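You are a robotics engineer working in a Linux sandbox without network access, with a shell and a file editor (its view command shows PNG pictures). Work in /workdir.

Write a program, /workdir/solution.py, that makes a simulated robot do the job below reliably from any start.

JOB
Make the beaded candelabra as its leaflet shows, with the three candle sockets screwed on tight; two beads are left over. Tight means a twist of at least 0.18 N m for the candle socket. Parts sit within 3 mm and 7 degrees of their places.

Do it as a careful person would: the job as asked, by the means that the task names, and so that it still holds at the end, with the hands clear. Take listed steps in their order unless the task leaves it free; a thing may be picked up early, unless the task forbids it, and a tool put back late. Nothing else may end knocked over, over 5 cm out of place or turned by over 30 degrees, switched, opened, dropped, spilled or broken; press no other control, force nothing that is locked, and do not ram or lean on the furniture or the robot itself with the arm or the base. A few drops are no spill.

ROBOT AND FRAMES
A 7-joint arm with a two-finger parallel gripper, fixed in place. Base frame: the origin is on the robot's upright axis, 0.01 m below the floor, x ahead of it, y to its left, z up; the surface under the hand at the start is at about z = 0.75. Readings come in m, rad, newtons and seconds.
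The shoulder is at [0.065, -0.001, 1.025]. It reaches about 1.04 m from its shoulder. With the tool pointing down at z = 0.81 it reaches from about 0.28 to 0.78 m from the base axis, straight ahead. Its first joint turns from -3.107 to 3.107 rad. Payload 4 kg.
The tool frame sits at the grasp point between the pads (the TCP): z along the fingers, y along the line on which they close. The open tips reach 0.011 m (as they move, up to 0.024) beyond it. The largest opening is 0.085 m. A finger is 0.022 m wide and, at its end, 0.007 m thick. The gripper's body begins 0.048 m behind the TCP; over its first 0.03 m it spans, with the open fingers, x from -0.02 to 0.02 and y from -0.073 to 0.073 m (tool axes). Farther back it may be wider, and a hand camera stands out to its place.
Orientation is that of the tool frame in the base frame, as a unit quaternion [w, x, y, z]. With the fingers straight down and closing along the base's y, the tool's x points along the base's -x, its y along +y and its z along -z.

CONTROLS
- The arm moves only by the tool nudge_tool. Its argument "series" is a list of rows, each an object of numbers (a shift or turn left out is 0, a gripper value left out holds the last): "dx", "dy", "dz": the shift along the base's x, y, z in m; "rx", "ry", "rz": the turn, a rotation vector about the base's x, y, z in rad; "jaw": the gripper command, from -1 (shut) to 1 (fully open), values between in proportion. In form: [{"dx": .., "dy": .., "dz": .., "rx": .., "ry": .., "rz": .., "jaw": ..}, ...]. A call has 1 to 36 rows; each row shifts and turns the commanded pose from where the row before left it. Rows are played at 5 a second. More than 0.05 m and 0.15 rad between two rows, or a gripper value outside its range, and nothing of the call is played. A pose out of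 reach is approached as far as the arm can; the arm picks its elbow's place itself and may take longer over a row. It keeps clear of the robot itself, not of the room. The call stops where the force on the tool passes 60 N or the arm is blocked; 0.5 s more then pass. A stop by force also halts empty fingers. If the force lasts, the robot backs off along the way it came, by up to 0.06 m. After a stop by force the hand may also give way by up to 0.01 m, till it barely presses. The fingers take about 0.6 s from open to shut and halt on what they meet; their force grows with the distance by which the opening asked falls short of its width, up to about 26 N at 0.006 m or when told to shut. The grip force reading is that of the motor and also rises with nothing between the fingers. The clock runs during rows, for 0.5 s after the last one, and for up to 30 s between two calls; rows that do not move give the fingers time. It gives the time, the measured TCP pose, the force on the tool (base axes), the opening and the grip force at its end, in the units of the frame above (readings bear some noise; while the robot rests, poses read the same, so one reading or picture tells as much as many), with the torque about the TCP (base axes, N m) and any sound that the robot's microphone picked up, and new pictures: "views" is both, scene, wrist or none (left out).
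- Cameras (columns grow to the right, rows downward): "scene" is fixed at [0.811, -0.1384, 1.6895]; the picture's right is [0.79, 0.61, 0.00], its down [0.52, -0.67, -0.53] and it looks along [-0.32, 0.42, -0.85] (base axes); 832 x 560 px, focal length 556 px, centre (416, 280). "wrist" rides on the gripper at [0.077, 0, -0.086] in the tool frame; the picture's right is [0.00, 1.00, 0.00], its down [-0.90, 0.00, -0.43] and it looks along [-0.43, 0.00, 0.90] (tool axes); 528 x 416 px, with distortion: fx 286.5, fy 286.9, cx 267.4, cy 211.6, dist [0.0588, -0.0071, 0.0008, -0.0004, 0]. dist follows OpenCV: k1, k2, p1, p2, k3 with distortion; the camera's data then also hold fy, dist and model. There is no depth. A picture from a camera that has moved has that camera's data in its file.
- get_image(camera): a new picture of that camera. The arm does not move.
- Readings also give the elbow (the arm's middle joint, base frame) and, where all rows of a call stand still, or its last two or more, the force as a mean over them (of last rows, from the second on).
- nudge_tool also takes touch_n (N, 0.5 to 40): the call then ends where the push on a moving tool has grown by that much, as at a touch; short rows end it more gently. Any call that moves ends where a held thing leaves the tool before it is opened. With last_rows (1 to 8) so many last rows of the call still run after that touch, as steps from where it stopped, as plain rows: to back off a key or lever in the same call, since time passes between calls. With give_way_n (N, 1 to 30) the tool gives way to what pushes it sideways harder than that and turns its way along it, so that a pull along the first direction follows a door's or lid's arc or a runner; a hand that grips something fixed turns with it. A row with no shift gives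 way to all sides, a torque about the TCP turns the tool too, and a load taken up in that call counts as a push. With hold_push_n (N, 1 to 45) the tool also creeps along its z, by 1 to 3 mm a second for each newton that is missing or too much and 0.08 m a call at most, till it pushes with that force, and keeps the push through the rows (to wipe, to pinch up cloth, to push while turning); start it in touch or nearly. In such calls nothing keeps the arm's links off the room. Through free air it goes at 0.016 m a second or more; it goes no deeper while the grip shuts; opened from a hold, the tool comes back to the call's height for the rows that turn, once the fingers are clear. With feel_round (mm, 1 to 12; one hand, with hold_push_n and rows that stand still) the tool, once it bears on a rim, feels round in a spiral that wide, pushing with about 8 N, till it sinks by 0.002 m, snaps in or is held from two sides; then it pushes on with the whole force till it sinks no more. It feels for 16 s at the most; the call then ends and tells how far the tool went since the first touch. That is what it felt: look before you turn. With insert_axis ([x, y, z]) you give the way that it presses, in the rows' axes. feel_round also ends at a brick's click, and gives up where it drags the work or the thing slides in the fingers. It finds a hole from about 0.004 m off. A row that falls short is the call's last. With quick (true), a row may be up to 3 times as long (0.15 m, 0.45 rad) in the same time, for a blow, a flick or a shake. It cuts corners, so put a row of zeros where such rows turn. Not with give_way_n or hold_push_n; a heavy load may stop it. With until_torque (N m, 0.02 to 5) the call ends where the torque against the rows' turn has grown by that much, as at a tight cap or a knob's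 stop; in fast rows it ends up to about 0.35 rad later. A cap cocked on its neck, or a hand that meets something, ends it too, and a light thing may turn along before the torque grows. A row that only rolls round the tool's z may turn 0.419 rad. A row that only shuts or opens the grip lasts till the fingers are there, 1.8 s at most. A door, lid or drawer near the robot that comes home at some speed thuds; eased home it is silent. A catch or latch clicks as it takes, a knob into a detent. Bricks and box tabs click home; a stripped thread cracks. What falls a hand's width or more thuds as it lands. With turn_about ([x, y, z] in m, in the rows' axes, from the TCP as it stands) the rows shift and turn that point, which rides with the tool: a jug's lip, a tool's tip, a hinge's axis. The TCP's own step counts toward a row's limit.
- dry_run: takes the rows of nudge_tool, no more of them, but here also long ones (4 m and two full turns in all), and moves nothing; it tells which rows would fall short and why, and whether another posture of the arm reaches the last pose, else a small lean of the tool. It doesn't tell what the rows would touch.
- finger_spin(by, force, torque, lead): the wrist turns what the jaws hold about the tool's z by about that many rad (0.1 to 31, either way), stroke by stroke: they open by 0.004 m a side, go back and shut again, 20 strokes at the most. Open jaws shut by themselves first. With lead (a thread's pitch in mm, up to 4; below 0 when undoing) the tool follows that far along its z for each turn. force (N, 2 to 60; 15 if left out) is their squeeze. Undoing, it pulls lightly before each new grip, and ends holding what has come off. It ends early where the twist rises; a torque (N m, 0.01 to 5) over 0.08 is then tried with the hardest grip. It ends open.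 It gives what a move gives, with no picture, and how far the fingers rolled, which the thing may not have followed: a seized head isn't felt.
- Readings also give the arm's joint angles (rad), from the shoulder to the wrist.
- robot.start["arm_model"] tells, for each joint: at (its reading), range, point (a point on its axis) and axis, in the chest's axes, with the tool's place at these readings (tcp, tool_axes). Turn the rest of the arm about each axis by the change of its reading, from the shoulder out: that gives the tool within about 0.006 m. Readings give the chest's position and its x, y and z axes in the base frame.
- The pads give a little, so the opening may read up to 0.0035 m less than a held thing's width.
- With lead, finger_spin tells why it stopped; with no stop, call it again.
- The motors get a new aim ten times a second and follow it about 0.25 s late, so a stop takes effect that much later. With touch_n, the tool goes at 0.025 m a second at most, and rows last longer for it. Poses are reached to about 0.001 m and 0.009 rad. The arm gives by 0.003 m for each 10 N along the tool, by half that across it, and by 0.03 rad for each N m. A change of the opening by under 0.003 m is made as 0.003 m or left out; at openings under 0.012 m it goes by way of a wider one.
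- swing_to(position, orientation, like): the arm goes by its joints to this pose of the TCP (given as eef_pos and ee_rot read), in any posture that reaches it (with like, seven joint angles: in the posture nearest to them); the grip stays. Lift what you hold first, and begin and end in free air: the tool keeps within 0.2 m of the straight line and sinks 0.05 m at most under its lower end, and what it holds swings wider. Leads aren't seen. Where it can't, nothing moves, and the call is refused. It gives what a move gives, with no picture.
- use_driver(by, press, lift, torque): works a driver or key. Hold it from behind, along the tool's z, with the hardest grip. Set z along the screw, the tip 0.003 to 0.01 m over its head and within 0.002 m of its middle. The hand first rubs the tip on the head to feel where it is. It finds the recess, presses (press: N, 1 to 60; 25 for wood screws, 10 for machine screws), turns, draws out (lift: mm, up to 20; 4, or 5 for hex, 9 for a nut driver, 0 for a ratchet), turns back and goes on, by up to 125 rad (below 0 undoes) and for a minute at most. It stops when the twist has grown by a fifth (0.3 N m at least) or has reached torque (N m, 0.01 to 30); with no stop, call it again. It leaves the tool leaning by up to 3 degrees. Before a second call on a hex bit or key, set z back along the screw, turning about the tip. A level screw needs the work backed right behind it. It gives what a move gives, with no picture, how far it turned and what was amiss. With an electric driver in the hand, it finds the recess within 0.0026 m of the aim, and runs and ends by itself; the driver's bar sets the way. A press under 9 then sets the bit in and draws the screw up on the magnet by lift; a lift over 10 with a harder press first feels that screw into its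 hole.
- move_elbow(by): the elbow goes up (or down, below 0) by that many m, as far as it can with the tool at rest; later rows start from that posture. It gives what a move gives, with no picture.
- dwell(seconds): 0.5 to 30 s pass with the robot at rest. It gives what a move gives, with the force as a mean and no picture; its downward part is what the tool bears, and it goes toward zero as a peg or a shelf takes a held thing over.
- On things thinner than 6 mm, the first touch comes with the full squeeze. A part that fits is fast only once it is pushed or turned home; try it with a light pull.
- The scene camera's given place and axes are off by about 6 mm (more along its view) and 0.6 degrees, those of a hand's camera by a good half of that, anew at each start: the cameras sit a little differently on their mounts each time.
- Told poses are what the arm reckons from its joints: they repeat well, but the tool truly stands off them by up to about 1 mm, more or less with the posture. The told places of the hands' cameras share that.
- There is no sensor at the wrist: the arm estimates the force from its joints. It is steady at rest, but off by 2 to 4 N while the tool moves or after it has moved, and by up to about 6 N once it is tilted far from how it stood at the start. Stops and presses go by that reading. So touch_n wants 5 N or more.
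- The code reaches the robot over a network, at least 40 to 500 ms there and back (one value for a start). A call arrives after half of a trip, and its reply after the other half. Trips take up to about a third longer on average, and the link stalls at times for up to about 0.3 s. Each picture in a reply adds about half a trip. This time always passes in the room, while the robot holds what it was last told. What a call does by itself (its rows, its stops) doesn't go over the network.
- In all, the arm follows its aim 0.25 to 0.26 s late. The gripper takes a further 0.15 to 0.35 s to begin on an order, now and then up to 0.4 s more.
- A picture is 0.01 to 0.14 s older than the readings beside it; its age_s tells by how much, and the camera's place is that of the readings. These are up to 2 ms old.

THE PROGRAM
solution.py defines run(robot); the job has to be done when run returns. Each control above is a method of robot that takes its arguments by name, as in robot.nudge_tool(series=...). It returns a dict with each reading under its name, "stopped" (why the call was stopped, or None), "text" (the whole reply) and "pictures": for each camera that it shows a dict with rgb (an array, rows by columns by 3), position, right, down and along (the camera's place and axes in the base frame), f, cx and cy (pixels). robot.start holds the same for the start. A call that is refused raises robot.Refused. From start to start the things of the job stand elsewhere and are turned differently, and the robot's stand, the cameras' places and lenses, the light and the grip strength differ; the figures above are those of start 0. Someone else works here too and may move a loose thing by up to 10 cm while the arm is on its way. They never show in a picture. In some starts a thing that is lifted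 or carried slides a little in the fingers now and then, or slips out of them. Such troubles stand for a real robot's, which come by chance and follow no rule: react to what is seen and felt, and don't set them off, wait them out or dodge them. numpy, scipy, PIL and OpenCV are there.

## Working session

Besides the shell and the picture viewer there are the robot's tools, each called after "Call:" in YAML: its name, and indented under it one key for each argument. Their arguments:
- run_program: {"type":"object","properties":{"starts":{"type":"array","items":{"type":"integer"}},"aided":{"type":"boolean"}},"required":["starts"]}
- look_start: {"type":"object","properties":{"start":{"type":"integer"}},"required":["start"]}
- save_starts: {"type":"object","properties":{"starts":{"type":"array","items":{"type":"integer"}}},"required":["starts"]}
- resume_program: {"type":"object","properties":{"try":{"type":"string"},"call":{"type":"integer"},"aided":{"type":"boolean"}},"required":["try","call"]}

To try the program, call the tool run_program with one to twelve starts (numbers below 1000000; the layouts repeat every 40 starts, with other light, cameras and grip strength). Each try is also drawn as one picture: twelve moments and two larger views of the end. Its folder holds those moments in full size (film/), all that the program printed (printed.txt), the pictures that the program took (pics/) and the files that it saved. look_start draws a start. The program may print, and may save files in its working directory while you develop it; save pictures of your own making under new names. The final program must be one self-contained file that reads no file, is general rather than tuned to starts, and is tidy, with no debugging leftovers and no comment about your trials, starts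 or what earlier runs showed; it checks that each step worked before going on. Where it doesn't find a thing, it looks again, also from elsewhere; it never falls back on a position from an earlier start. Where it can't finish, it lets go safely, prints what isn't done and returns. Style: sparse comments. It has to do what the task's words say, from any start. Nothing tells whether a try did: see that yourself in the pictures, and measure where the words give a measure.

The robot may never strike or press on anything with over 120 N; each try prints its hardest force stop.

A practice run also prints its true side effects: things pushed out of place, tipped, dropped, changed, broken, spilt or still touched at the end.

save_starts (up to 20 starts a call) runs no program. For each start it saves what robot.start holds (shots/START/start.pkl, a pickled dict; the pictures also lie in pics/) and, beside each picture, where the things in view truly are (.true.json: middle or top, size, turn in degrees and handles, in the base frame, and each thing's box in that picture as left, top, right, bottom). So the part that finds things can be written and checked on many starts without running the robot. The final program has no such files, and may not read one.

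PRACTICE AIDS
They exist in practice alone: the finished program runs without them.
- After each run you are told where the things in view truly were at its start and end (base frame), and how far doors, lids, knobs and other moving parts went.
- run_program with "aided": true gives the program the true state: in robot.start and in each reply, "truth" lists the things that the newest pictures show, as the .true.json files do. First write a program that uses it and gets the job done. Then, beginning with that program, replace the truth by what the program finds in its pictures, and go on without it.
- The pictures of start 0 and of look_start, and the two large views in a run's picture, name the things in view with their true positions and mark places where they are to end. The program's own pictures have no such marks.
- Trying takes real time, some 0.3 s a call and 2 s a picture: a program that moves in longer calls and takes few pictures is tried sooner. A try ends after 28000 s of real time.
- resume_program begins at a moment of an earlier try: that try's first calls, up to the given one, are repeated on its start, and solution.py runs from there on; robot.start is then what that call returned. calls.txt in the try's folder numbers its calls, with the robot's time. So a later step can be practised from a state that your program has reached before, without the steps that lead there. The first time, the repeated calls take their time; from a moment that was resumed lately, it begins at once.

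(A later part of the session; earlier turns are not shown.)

View /workdir/v/m0.jpg

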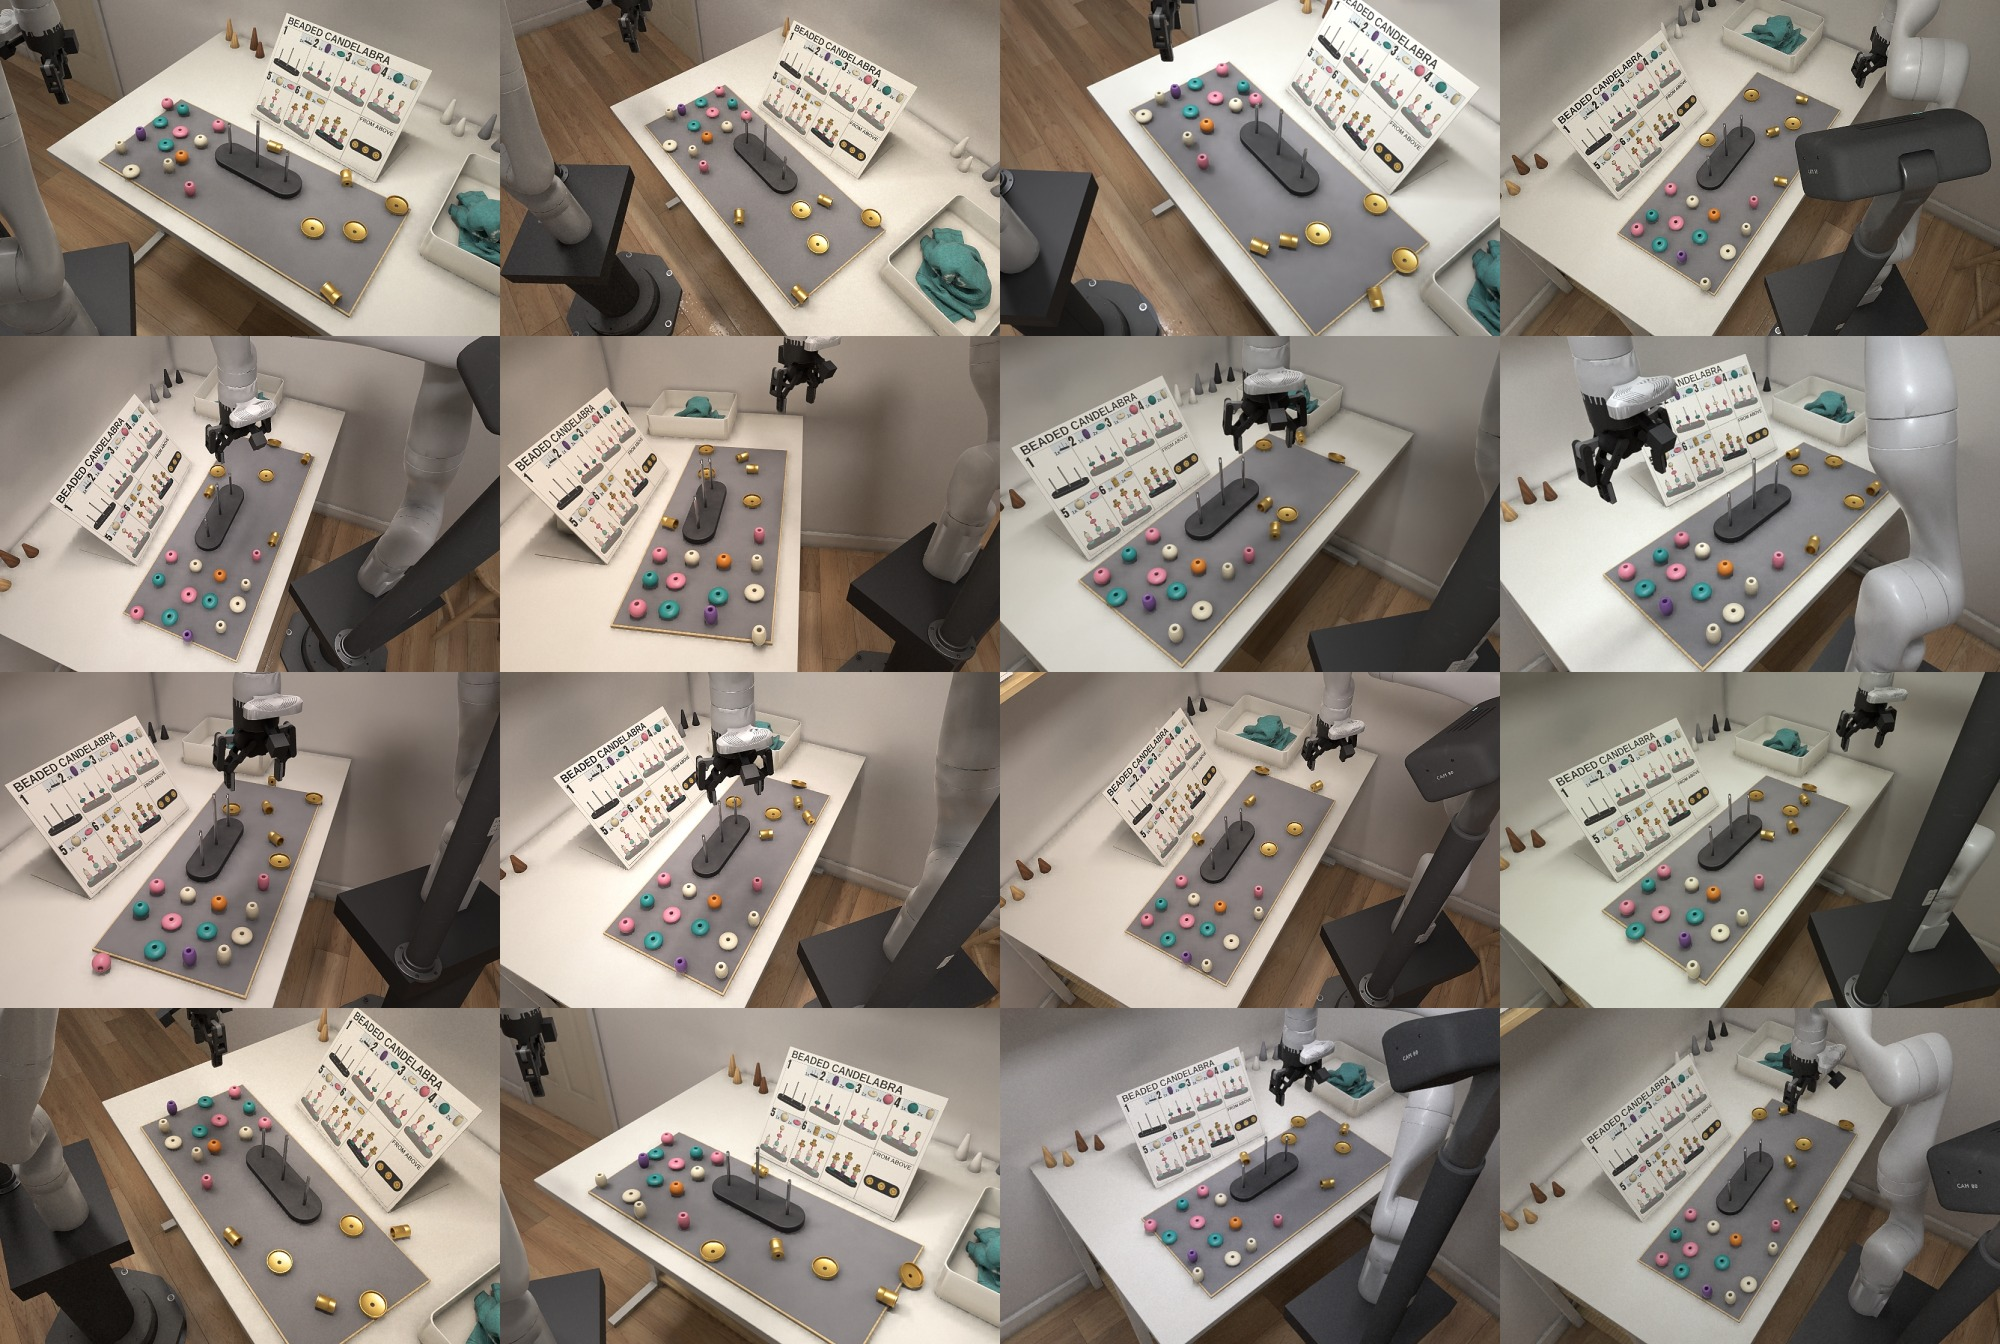

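View /workdir/v/m1.jpg

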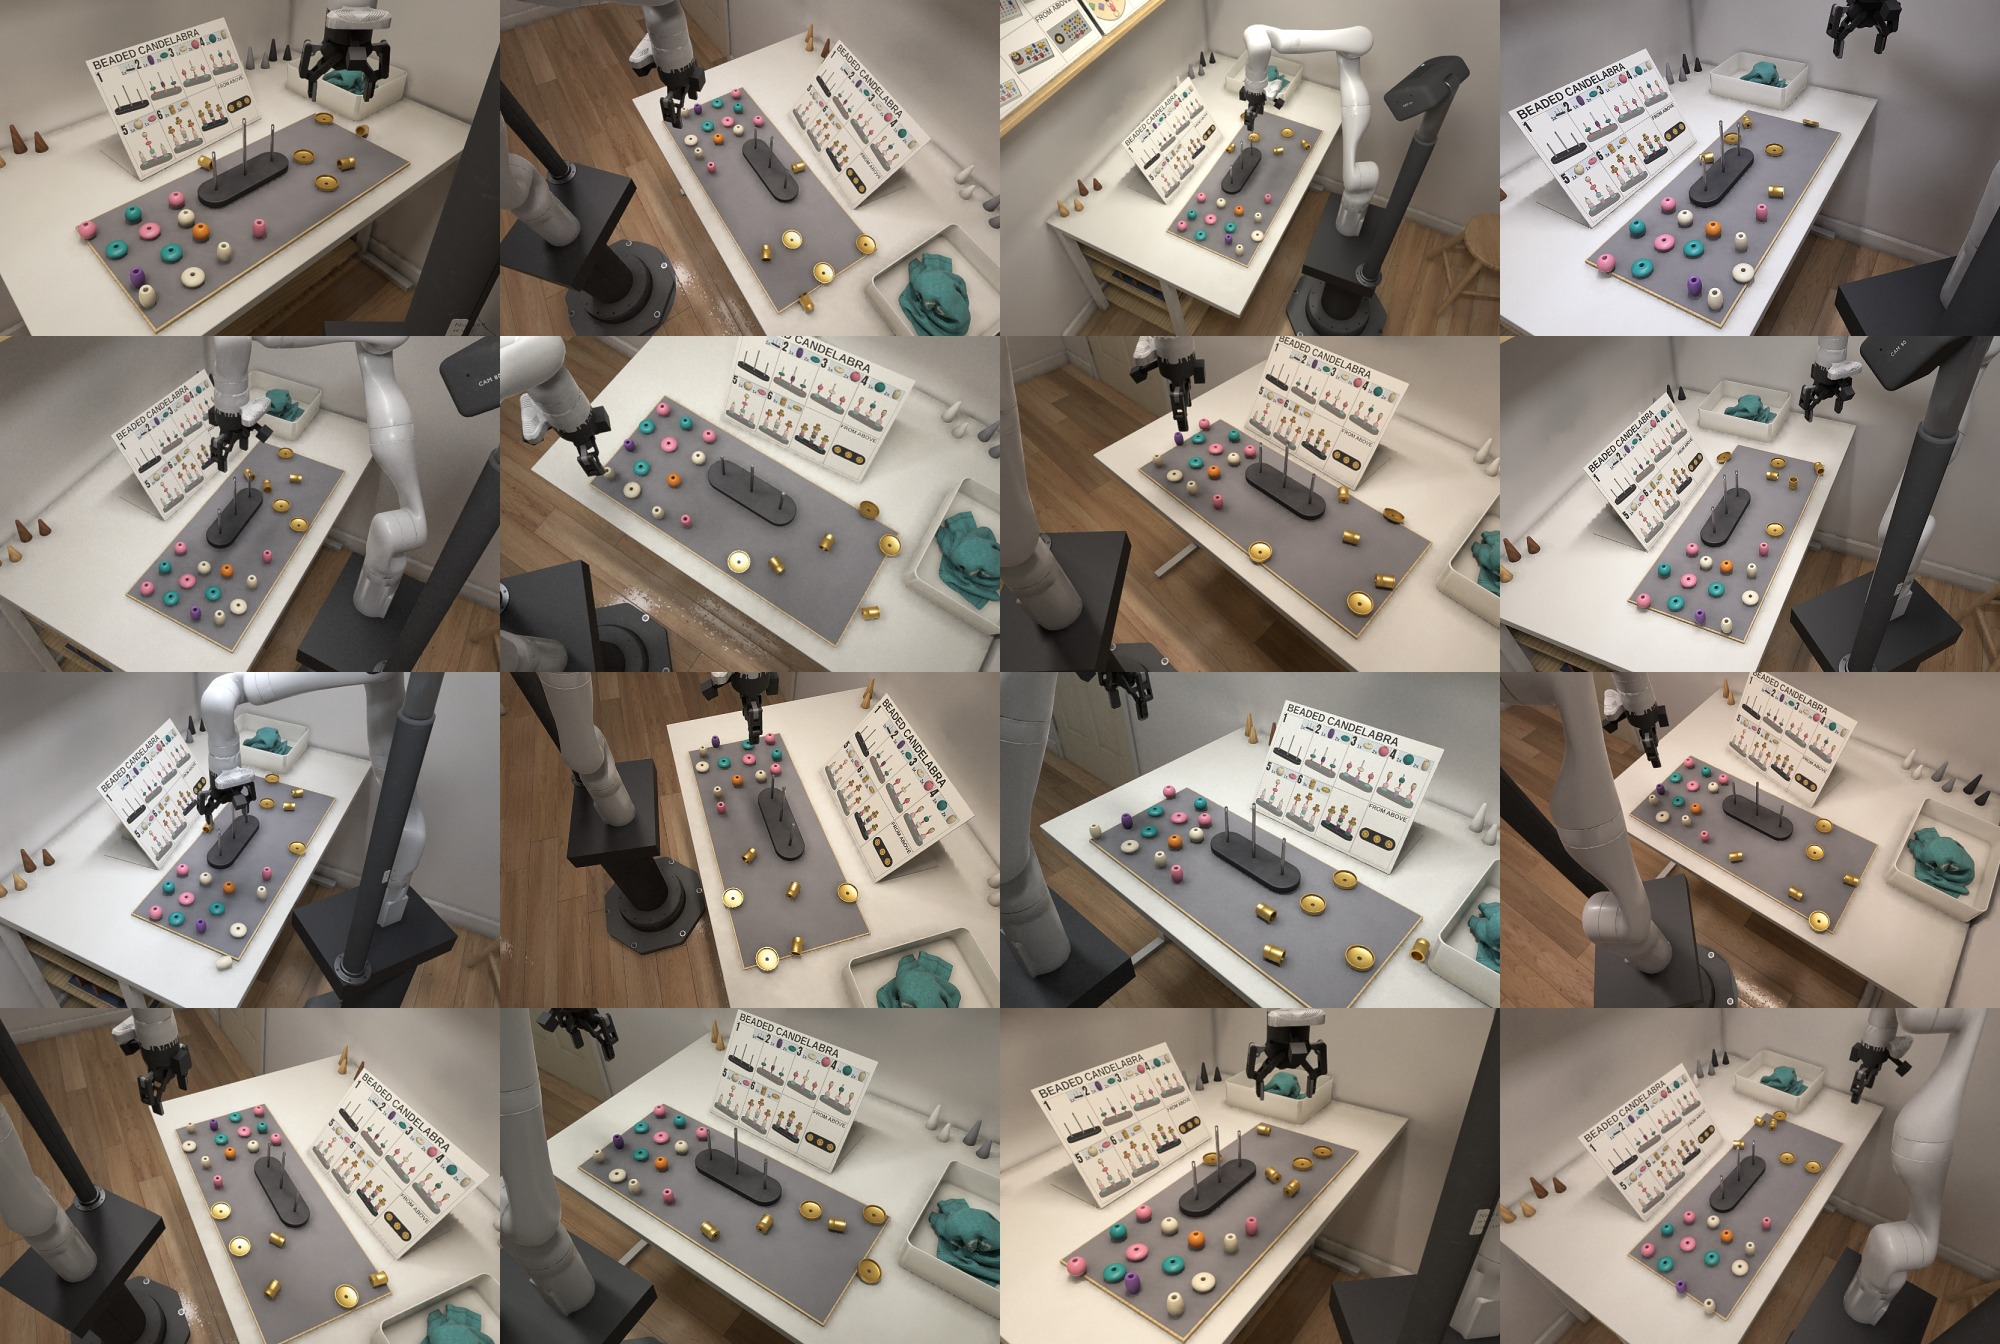

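```bash
cd /workdir; pip list 2>/dev/null | head -40; which gcc g++ cc; cat shots/1/pics/000_scene.true.json | python3 -c "
import json,sys
for t in json.load(sys.stdin)['things']: print(t['name'],t['centre'],t['yaw'],t['tilt'])"
cat > lib0.py <<'E'
import numpy as np, cv2, time, pickle
from scipy.spatial.transform import Rotation as Rot
def q2R(q): return Rot.from_quat([q[1],q[2],q[3],q[0]]).as_matrix()
DOWN=np.diag([-1.,1,-1])
def rz(a): return Rot.from_rotvec([0,0,a]).as_matrix()
def ry(a): return Rot.from_rotvec([0,a,0]).as_matrix()
def ori(yaw,pitch=0): return rz(yaw)@ry(-pitch)@DOWN
class A:
    def __init__(s,robot):
        s.r=robot; s.last=robot.start; s.log=[]
    @property
    def p(s): return np.array(s.last['eef_pos'])
    @property
    def R(s): return q2R(s.last['ee_rot'])
    def call(s,name,**k):
        t=time.time()
        s.last=getattr(s.r,name)(**k)
        l=s.last
        print(name,'t',l['t'],'p',l['eef_pos'],'q',l['ee_rot'],'F',l['force'],'T',l['ft_torque'],'w',l['grip_width'],l['gripper_force'],'stop',l['stopped'],'real %.1f'%(time.time()-t))
        if l.get('pictures'): s.log.append(l)
        return l
    def go(s,p,R=None,jaw=None,step=0.04,**k):
        R=s.R if R is None else R
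        d=np.array(p)-s.p; w=Rot.from_matrix(R@s.R.T).as_rotvec()
        n=int(max(1,np.ceil(np.linalg.norm(d)/step),np.ceil(np.linalg.norm(w)/0.14)))
        row=dict(zip(['dx','dy','dz','rx','ry','rz'],map(float,np.r_[d,w]/n)))
        if jaw is not None: row['jaw']=jaw
        while n>36:
            s.call('nudge_tool',series=[row]*36); n-=36
        l=s.call('nudge_tool',series=[row]*n,**k)
        print('   err',np.round((s.p-p)*1000,2),np.round(Rot.from_matrix(s.R@R.T).as_rotvec(),4),l['joint angles'])
        return l
    def save(s): pickle.dump(s.log,open('log.pkl','wb'))
E
cat lib0.py > solution.py; cat >> solution.py <<'E'
def run(robot):
    a=A(robot)
    print(robot.start.keys()); print(robot.start['truth'])
    print(dir(robot))
    T=robot.start['truth']
    a.go([0.3,0.3,1.1],ori(0.5,-0.44),views='both')
    print(a.last['text']); print(a.last['truth'])
    a.go([0.4,0.1,1.1],ori(0.3,-0.44),views='wrist')
    print(a.last['truth'])
    print(robot.dry_run(series=[dict(dx=0.6,dz=-0.3)]))
    print(robot.dry_run(series=[dict(dx=0.1,dz=-0.1)]))
    s=[t for t in T if 'socket' in t['name']][0]
    c=np.array(s['centre'])
    for y in (0,1.2,-1.2):
        a.go(c+[0,0,0.2],ori(y))
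        a.go(c+[0,0,0.15],ori(y),views='both')
    a.go(c+[0,0,0.2],ori(0.3))
    a.go(c+[0,0,0.05],ori(0.3),views='both')
    a.go(c+[0,0,0.2],ori(0.3))
    r=robot.get_image(camera='wrist'); print({k:v for k,v in r.items() if k!='pictures'})
    a.save()
E
```

```text
teal saucer bead [0.173, 0.601, 0.765] -43.0 0
pink ball bead [0.338, 0.554, 0.773] -43.0 0
cream barrel bead [0.067, 0.498, 0.776] -92.0 0
drip pan [0.564, 0.267, 0.763] 162.0 0
purple barrel bead [0.138, 0.517, 0.776] -95.0 0
cream saucer bead [0.122, 0.435, 0.765] -43.0 0
teal ball bead [0.282, 0.604, 0.773] -43.0 0
pink saucer bead [0.222, 0.533, 0.765] -159.0 0
cream ball bead [0.271, 0.487, 0.773] 157.0 0
drip pan [0.581, 0.06, 0.763] 89.0 0
teal saucer bead [0.186, 0.477, 0.765] 140.0 0
pink ball bead [0.226, 0.656, 0.773] -43.0 0
cream barrel bead [0.179, 0.386, 0.776] -43.0 0
drip pan [0.444, 0.147, 0.763] 59.0 0
candle socket [0.448, 0.243, 0.77] -59.0 89
candle socket [0.382, 0.235, 0.77] 85.0 89which: no gcc in (/usr/local/sbin:/usr/local/bin:/usr/sbin:/usr/bin:/sbin:/bin)
which: no g++ in (/usr/local/sbin:/usr/local/bin:/usr/sbin:/usr/bin:/sbin:/bin)
which: no cc in (/usr/local/sbin:/usr/local/bin:/usr/sbin:/usr/bin:/sbin:/bin)
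```

Call:
run_program:
  starts: [1]
  aided: true

```text
start 1: the program ran to its end; ended at 23 s after 14 calls; force stops 0; side effects: none; picture: runs/003_start1/film.png
truly, at the start (base frame, m): teal saucer bead middle [0.173, 0.601, 0.765], turned -43.0 degrees; pink ball bead middle [0.338, 0.554, 0.773], turned -43.0 degrees; cream barrel bead middle [0.067, 0.498, 0.776], turned -92.0 degrees; drip pan middle [0.564, 0.267, 0.763], turned 162.0 degrees; purple barrel bead middle [0.138, 0.517, 0.776], turned -95.0 degrees; cream saucer bead middle [0.122, 0.435, 0.765], turned -43.0 degrees; teal ball bead middle [0.282, 0.604, 0.773], turned -43.0 degrees; pink saucer bead middle [0.222, 0.533, 0.765], turned -159.0 degrees; cream ball bead middle [0.271, 0.487, 0.773], turned 157.0 degrees; drip pan middle [0.581, 0.06, 0.763], turned 89.0 degrees; teal saucer bead middle [0.186, 0.477, 0.765], turned 140.0 degrees; pink ball bead middle [0.226, 0.656, 0.773], turned -43.0 degrees; cream barrel bead middle [0.179, 0.386, 0.776], turned -43.0 degrees; drip pan middle [0.444, 0.147, 0.763], turned 59.0 degrees; candle socket middle [0.448, 0.243, 0.77], turned -59.0 degrees; candle socket middle [0.382, 0.235, 0.77], turned 85.0 degrees
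truly, at the end (base frame, m): teal saucer bead middle [0.173, 0.601, 0.765], turned -43.0 degrees; cream barrel bead middle [0.067, 0.498, 0.776], turned -92.0 degrees; drip pan middle [0.564, 0.267, 0.763], turned 162.0 degrees; purple barrel bead middle [0.138, 0.517, 0.776], turned -95.0 degrees; cream saucer bead middle [0.122, 0.435, 0.765], turned -43.0 degrees; teal ball bead middle [0.282, 0.604, 0.773], turned -43.0 degrees; pink saucer bead middle [0.222, 0.533, 0.765], turned -159.0 degrees; drip pan middle [0.581, 0.06, 0.763], turned 89.0 degrees; teal saucer bead middle [0.186, 0.477, 0.765], turned 140.0 degrees; pink ball bead middle [0.226, 0.656, 0.773], turned -43.0 degrees; cream barrel bead middle [0.179, 0.386, 0.776], turned -43.0 degrees; drip pan middle [0.444, 0.147, 0.763], turned 59.0 degrees; candle socket middle [0.448, 0.243, 0.77], turned -59.0 degrees; candle socket middle [0.382, 0.235, 0.77], turned 85.0 degrees; candle socket middle [0.742, 0.134, 0.76], turned -41.0 degrees; candelabra base middle [0.423, 0.377, 0.844], turned -43.0 degrees
-0.1 -0.2 -0.1] [ 0.      0.     -0.0009] [-0.127, 0.744, -1.246, 1.55, 0.716, 1.37, 2.253]
{'stopped': None, 'text': 'taken', 'taken': '', 'truth': [{'name': 'teal saucer bead', 'centre': [0.173, 0.601, 0.765], 'size': [0.044, 0.042, 0.017], 'yaw': -43.0, 'tilt': 0, 'foot_top_z': [0.757, 0.774]}, {'name': 'pink ball bead', 'centre': [0.338, 0.554, 0.773], 'size': [0.036, 0.034, 0.032], 'yaw': -43.0, 'tilt': 0, 'foot_top_z': [0.757, 0.789]}, {'name': 'cream barrel bead', 'centre': [0.067, 0.498, 0.776], 'size': [0.028, 0.027, 0.038], 'yaw': -92.0, 'tilt': 0, 'foot_top_z': [0.757, 0.795]}, {'name': 'drip pan', 'centre': [0.564, 0.267, 0.763], 'size': [0.054, 0.054, 0.012], 'yaw': 162.0, 'tilt':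 0, 'foot_top_z': [0.757, 0.769]}, {'name': 'purple barrel bead', 'centre': [0.138, 0.517, 0.776], 'size': [0.028, 0.027, 0.038], 'yaw': -95.0, 'tilt': 0, 'foot_top_z': [0.757, 0.795]}, {'name': 'cream saucer bead', 'centre': [0.122, 0.435, 0.765], 'size': [0.044, 0.042, 0.017], 'yaw': -43.0, 'tilt': 0, 'foot_top_z': [0.757, 0.774]}, {'name': 'teal ball bead', 'centre': [0.282, 0.604, 0.773], 'size': [0.036, 0.034, 0.032], 'yaw': -43.0, 'tilt': 0, 'foot_top_z': [0.757, 0.789]}, {'name': 'pink saucer bead', 'centre': [0.222, 0.533, 0.765], 'size': [0.044, 0.042, 0.017], 'yaw': -159.0, 'tilt': 0, 'foot_top_z': [0.757, 0.774]}, {'name': 'cream ball bead', 'centre': [0.271, 0.487, 0.773], 'size': [0.036, 0.034, 0.032], 'yaw': 157.0, 'tilt': 0, 'foot_top_z': [0.757, 0.789]}, {'name': 'drip pan', 'centre': [0.581, 0.06, 0.763], 'size': [0.054, 0.054, 0.012], 'yaw': 89.0, 'tilt': 0, 'foot_top_z': [0.757, 0.769]}, {'name': 'teal saucer bead', 'centre': [0.186, 0.477, 0.765], 'size': [0.044, 0.042, 0.017], 'yaw': 140.0, 'tilt': 0, 'foot_top_z': [0.757, 0.774]}, {'name': 'pink ball bead', 'centre': [0.226, 0.656, 0.773], 'size': [0.036, 0.034, 0.032], 'yaw': -43.0, 'tilt': 0, 'foot_top_z': [0.757, 0.789]}, {'name': 'cream barrel bead', 'centre': [0.179, 0.386, 0.776], 'size': [0.028, 0.027, 0.038], 'yaw': -43.0, 'tilt': 0, 'foot_top_z': [0.757, 0.795]}, {'name': 'drip pan', 'centre': [0.444, 0.147, 0.763], 'size': [0.054, 0.054, 0.012], 'yaw': 59.0, 'tilt': 0, 'foot_top_z': [0.757, 0.769]}, {'name': 'candle socket', 'centre': [0.448, 0.243, 0.77], 'size': [0.028, 0.028, 0.037], 'yaw': -59.0, 'tilt': 89, 'foot_top_z': [0.756, 0.785]}, {'name': 'candle socket', 'centre': [0.382, 0.235, 0.77], 'size': [0.028, 0.028, 0.037], 'yaw': 85.0, 'tilt': 89, 'foot_top_z': [0.756, 0.785]}]}
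```

```bash
cd /workdir; ls -R runs/003_start1 | head -60; cut -c1-420 runs/003_start1/printed.txt; cat runs/003_start1/calls.txt | cut -c1-200; grep -o "{'name': 'candelabra base[^}]*}" runs/003_start1/printed.txt | head -3; grep -o "'name': '[^']*'" runs/003_start1/printed.txt | sort | uniq -c
```

```text
runs/003_start1:
calls.txt
film
film.png
log.pkl
pics
printed.txt
solution.py

runs/003_start1/film:
00_0s.png
01_2s.png
02_2s.png
03_7s.png
04_7s.png
05_11s.png
06_11s.png
07_16s.png
08_16s.png
09_21s.png
10_21s.png
11_23s.png

runs/003_start1/pics:
000_scene.json
000_scene.png
000_wrist.json
000_wrist.png
001_scene.json
001_scene.png
001_wrist.json
001_wrist.png
002_wrist.json
002_wrist.png
006_scene.json
006_scene.png
006_wrist.json
006_wrist.png
008_scene.json
008_scene.png
008_wrist.json
008_wrist.png
010_scene.json
010_scene.png
010_wrist.json
010_wrist.png
012_scene.json
012_scene.png
012_wrist.json
012_wrist.png
014_wrist.json
014_wrist.png
dict_keys(['stopped', 'text', 't', 'eef_pos', 'ee_rot', 'force', 'ft_torque', 'grip_width', 'gripper_force', 'joint angles', 'elbow', 'chest position', 'chest axes', 'truth', 'pictures', 'arm_model'])
[{'name': 'teal saucer bead', 'centre': [0.173, 0.601, 0.765], 'size': [0.044, 0.042, 0.017], 'yaw': -43.0, 'tilt': 0, 'foot_top_z': [0.757, 0.774]}, {'name': 'pink ball bead', 'centre': [0.338, 0.554, 0.773], 'size': [0.036, 0.034, 0.032], 'yaw': -43.0, 'tilt': 0, 'foot_top_z': [0.757, 0.789]}, {'name': 'cream barrel bead', 'centre': [0.067, 0.498, 0.776], 'size': [0.028, 0.027, 0.038], 'yaw': -92.0, 'tilt': 0, 'foo
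['Refused', '__class__', '__copy__', '__deepcopy__', '__delattr__', '__dict__', '__dir__', '__doc__', '__eq__', '__firstlineno__', '__format__', '__ge__', '__getattr__', '__getattribute__', '__getstate__', '__gt__', '__hash__', '__init__', '__init_subclass__', '__le__', '__lt__', '__module__', '__ne__', '__new__', '__reduce__', '__reduce_ex__', '__repr__', '__setattr__', '__sizeof__', '__static_attributes__', '__str_
nudge_tool t 2.0 p [0.3, 0.3, 1.1001] q [-0.211, -0.239, 0.946, -0.053] F [1.8, -2.0, 1.8] T [0.18, 0.11, -0.02] w 0.0851 0.0 stop None real 1.6
   err [0.  0.  0.1] [ 0.0011 -0.0008 -0.0052] [0.571, 0.511, -0.403, 1.14, -0.003, 1.922, 2.67]
t: 2.0
eef_pos: [0.3, 0.3, 1.1001]
ee_rot: [-0.211, -0.239, 0.946, -0.053]
force: [1.8, -2.0, 1.8]
ft_torque: [0.18, 0.11, -0.02]
grip_width: 0.0851
gripper_force: 0.0
joint angles: [0.571, 0.511, -0.403, 1.14, -0.003, 1.922, 2.67]
elbow: [0.235, 0.1052, 1.393]
joints allow a turn about the tool's z of: [6.283, -0.873]
chest position: [-0.0001, 0.0, 1.0249]
chest axes: [[1.0, -0.0001, 0.0], [0.0001, 1.0, 0.0], [0.0, 0.0, 1.0]]
[{'name': 'teal saucer bead', 'centre': [0.173, 0.601, 0.765], 'size': [0.044, 0.042, 0.017], 'yaw': -43.0, 'tilt': 0, 'foot_top_z': [0.757, 0.774]}, {'name': 'pink ball bead', 'centre': [0.338, 0.554, 0.773], 'size': [0.036, 0.034, 0.032], 'yaw': -43.0, 'tilt': 0, 'foot_top_z': [0.757, 0.789]}, {'name': 'cream barrel bead', 'centre': [0.067, 0.498, 0.776], 'size': [0.028, 0.027, 0.038], 'yaw': -92.0, 'tilt': 0, 'foo
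nudge_tool t 4.2 p [0.4007, 0.0996, 1.1] q [-0.216, -0.148, 0.964, -0.034] F [1.4, -1.0, -0.1] T [0.09, 0.3, 0.08] w 0.0851 0.2 stop None real 1.2
   err [ 0.7 -0.4  0. ] [-0.0019  0.0006  0.005 ] [0.122, 0.445, -0.278, 1.227, 0.084, 1.927, 3.058]
[{'name': 'teal saucer bead', 'centre': [0.173, 0.601, 0.765], 'size': [0.044, 0.042, 0.017], 'yaw': -43.0, 'tilt': 0, 'foot_top_z': [0.757, 0.774]}, {'name': 'pink ball bead', 'centre': [0.338, 0.554, 0.773], 'size': [0.036, 0.034, 0.032], 'yaw': -43.0, 'tilt': 0, 'foot_top_z': [0.757, 0.789]}, {'name': 'drip pan', 'centre': [0.564, 0.267, 0.763], 'size': [0.054, 0.054, 0.012], 'yaw': 162.0, 'tilt': 0, 'foot_top_z':
{'stopped': None, 'text': 'would fall short: row 1 (row 1: joint 6, 7 at its end (1 is at the shoulder); short by 0.498 m and 0.0 rad; no clear posture reaches the last pose from here)', 'would fall short': 'row 1 (row 1: joint 6, 7 at its end (1 is at the shoulder); short by 0.498 m and 0.0 rad; no clear posture reaches the last pose from here)', 'truth': [{'name': 'teal saucer bead', 'centre': [0.173, 0.601, 0.765]
{'stopped': None, 'text': 'every row is in reach', 'every row is in reach': '', 'truth': [{'name': 'teal saucer bead', 'centre': [0.173, 0.601, 0.765], 'size': [0.044, 0.042, 0.017], 'yaw': -43.0, 'tilt': 0, 'foot_top_z': [0.757, 0.774]}, {'name': 'pink ball bead', 'centre': [0.338, 0.554, 0.773], 'size': [0.036, 0.034, 0.032], 'yaw': -43.0, 'tilt': 0, 'foot_top_z': [0.757, 0.789]}, {'name': 'drip pan', 'centre': [0.
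nudge_tool t 6.2 p [0.448, 0.2438, 0.9703] q [-0.003, -0.003, 1.0, 0.001] F [1.7, -1.7, -0.2] T [0.29, 0.1, 0.18] w 0.0851 0.1 stop None real 0.8
   err [0.  0.8 0.3] [0.002 0.006 0.006] [0.374, 0.44, -0.267, 1.564, 0.119, 1.157, 2.482]
nudge_tool t 7.2 p [0.4478, 0.2425, 0.9197] q [0.002, 0.002, 1.0, 0.001] F [4.3, -1.6, 0.2] T [0.25, 0.49, 0.01] w 0.0851 0.1 stop None real 1.2
   err [-0.2 -0.5 -0.3] [ 0.002 -0.004 -0.004] [0.403, 0.489, -0.227, 1.663, 0.126, 1.0, 2.466]
nudge_tool t 10.0 p [0.4487, 0.2433, 0.9707] q [0.002, -0.564, 0.826, 0.0] F [0.1, -2.6, 0.3] T [0.39, -0.12, 0.09] w 0.0851 0.1 stop None real 1.3
   err [0.7 0.3 0.7] [ 0.0023 -0.0033 -0.0018] [-0.155, 0.831, -1.389, 1.55, 0.824, 1.447, 3.065]
nudge_tool t 11.1 p [0.4477, 0.2435, 0.9189] q [0.0, -0.564, 0.826, -0.001] F [2.0, -2.1, -0.8] T [0.21, 0.2, 0.14] w 0.0851 0.1 stop None real 1.3
   err [-0.3  0.5 -1.1] [-0.0017 -0.0011 -0.0018] [-0.15, 0.932, -1.393, 1.637, 0.935, 1.389, 2.972]
nudge_tool t 15.4 p [0.448, 0.2439, 0.9702] q [0.0, 0.564, 0.826, 0.001] F [1.2, -1.8, 0.7] T [0.22, 0.12, 0.1] w 0.0851 0.0 stop None real 2.0
   err [0.  0.9 0.2] [ 0.0017 -0.0011  0.0018] [0.024, 0.564, -0.857, 1.555, 0.445, 1.227, 0.986]
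nudge_tool t 16.4 p [0.4473, 0.243, 0.919] q [0.0, 0.564, 0.826, 0.0] F [0.6, -1.7, 0.5] T [0.24, 0.02, 0.12] w 0.0851 0.1 stop None real 1.2
   err [-0.7  0.  -1. ] [0.     0.     0.0018] [0.047, 0.62, -0.813, 1.646, 0.496, 1.094, 0.942]
nudge_tool t 19.4 p [0.4481, 0.2424, 0.971] q [0.003, -0.151, 0.988, 0.0] F [0.7, -3.0, -0.6] T [0.49, 0.18, 0.19] w 0.0851 0.1 stop None real 1.4
   err [ 0.1 -0.6  1. ] [ 0.0009 -0.0059  0.0033] [-0.131, 0.738, -1.244, 1.553, 0.712, 1.363, 2.262]
nudge_tool t 20.8 p [0.4485, 0.2433, 0.8195] q [-0.002, -0.15, 0.989, -0.002] F [1.1, -0.5, -0.9] T [0.17, 0.1, 0.11] w 0.0851 0.1 stop None real 1.3
   err [ 0.5  0.3 -0.5] [-0.0046  0.0034  0.001 ] [-0.052, 0.935, -1.061, 1.749, 0.934, 1.063, 2.089]
nudge_tool t 22.5 p [0.4479, 0.2428, 0.9699] q [0.0, -0.149, 0.989, 0.0] F [1.2, -1.3, 1.1] T [0.14, 0.12, -0.05] w 0.0851 0.1 stop None real 0.9
   err [-0.1 -0.2 -0.1] [ 0.      0.     -0.0009] [-0.127, 0.744, -1.246, 1.55, 0.716, 1.37, 2.253]
{'stopped': None, 'text': 'taken', 'taken': '', 'truth': [{'name': 'teal saucer bead', 'centre': [0.173, 0.601, 0.765], 'size': [0.044, 0.042, 0.017], 'yaw': -43.0, 'tilt': 0, 'foot_top_z': [0.757, 0.774]}, {'name': 'pink ball bead', 'centre': [0.338, 0.554, 0.773], 'size': [0.036, 0.034, 0.032], 'yaw': -43.0, 'tilt': 0, 'foot_top_z': [0.757, 0.789]}, {'name': 'cream barrel bead', 'centre': [0.067, 0.498, 0.776], 'si
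1 2.0 s nudge_tool
2 4.2 s nudge_tool
3 4.3 s dry_run
4 4.5 s dry_run
5 6.2 s nudge_tool
6 7.2 s nudge_tool
7 10.0 s nudge_tool
8 11.1 s nudge_tool
9 15.4 s nudge_tool
10 16.4 s nudge_tool
11 19.4 s nudge_tool
12 20.8 s nudge_tool
13 22.5 s nudge_tool
14 22.6 s get_image
     15 'name': 'candle socket'
      6 'name': 'cream ball bead'
      9 'name': 'cream barrel bead'
      6 'name': 'cream saucer bead'
     18 'name': 'drip pan'
     12 'name': 'pink ball bead'
      6 'name': 'pink saucer bead'
      6 'name': 'purple barrel bead'
      6 'name': 'teal ball bead'
     12 'name': 'teal saucer bead'
```

View /workdir/runs/003_start1/film.png

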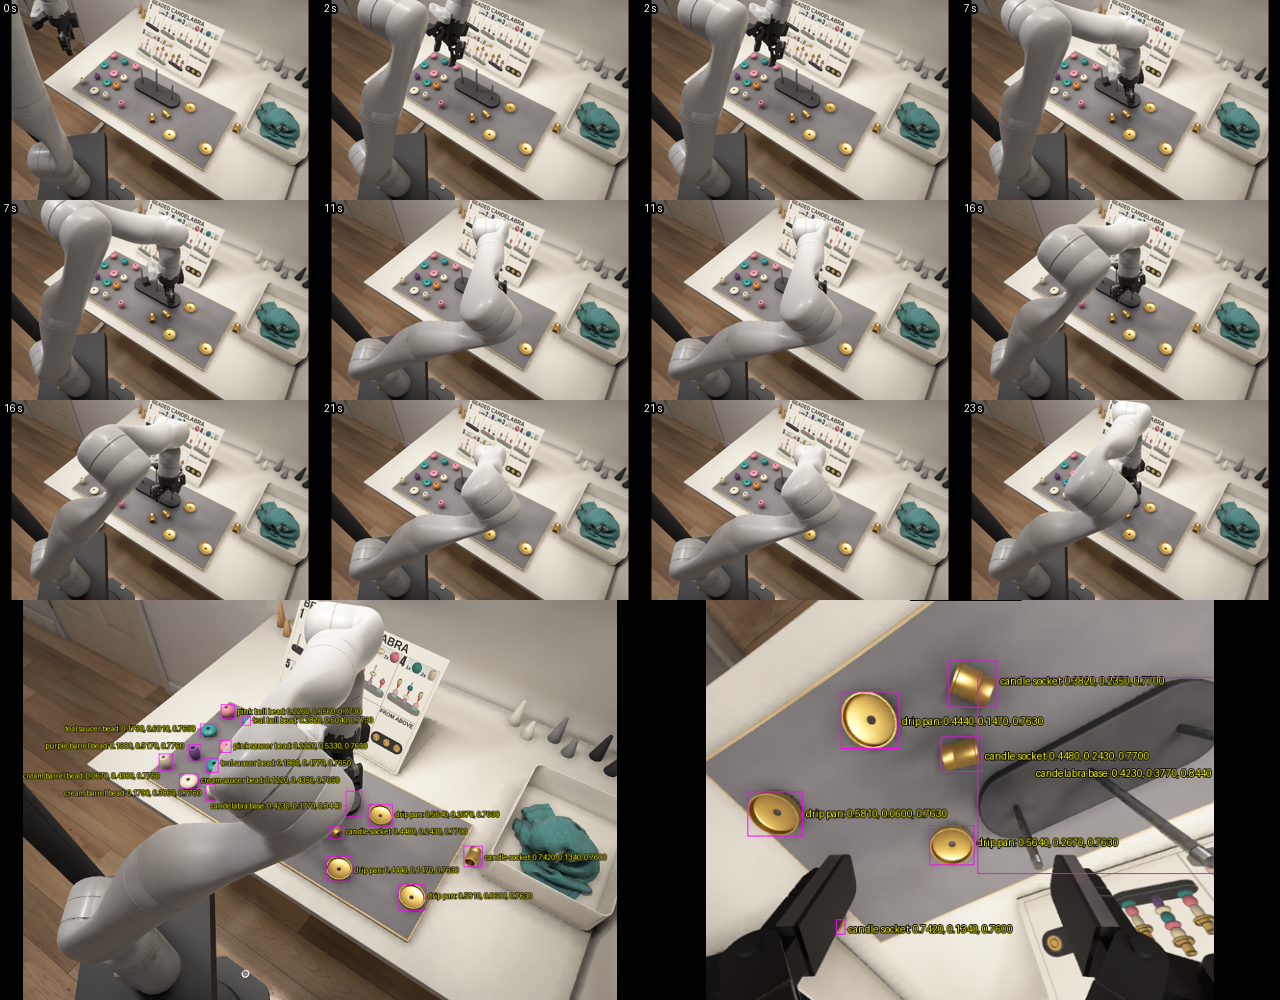

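```bash
cd /workdir; cat > mont.py <<'E'
import cv2,sys,numpy as np
def mont(ims,cols,out,sc=1):
    ims=[cv2.resize(i,None,fx=sc,fy=sc,interpolation=cv2.INTER_CUBIC if sc>1 else cv2.INTER_AREA) for i in ims]
    h=max(i.shape[0] for i in ims);w=max(i.shape[1] for i in ims)
    rows=(len(ims)+cols-1)//cols
    M=np.zeros((rows*h,cols*w,3),np.uint8)
    for k,i in enumerate(ims): M[k//cols*h:k//cols*h+i.shape[0],k%cols*w:k%cols*w+i.shape[1]]=i
    cv2.imwrite(out,M,[1,93] if out.endswith('jpg') else [])
if __name__=='__main__':
    mont([cv2.imread(f) for f in sys.argv[3:]],int(sys.argv[1]),'v/a.jpg',float(sys.argv[2]))
E
P=runs/003_start1/pics; python3 mont.py 3 1.2 $P/001_wrist.png $P/002_wrist.png $P/006_wrist.png $P/008_wrist.png $P/010_wrist.png $P/012_wrist.png
python3 -c "
from mont import *
def c(i,x,y): return cv2.imread(f'shots/{i}/pics/000_scene.png')[y:y+230,x:x+230]
mont([c(1,20,0),c(2,370,30),c(15,80,80),c(24,470,0),c(3,130,0),c(29,0,40),c(38,360,0),c(8,0,0)],4,'v/b.jpg',1.8)"
```

```text
(no output)
```

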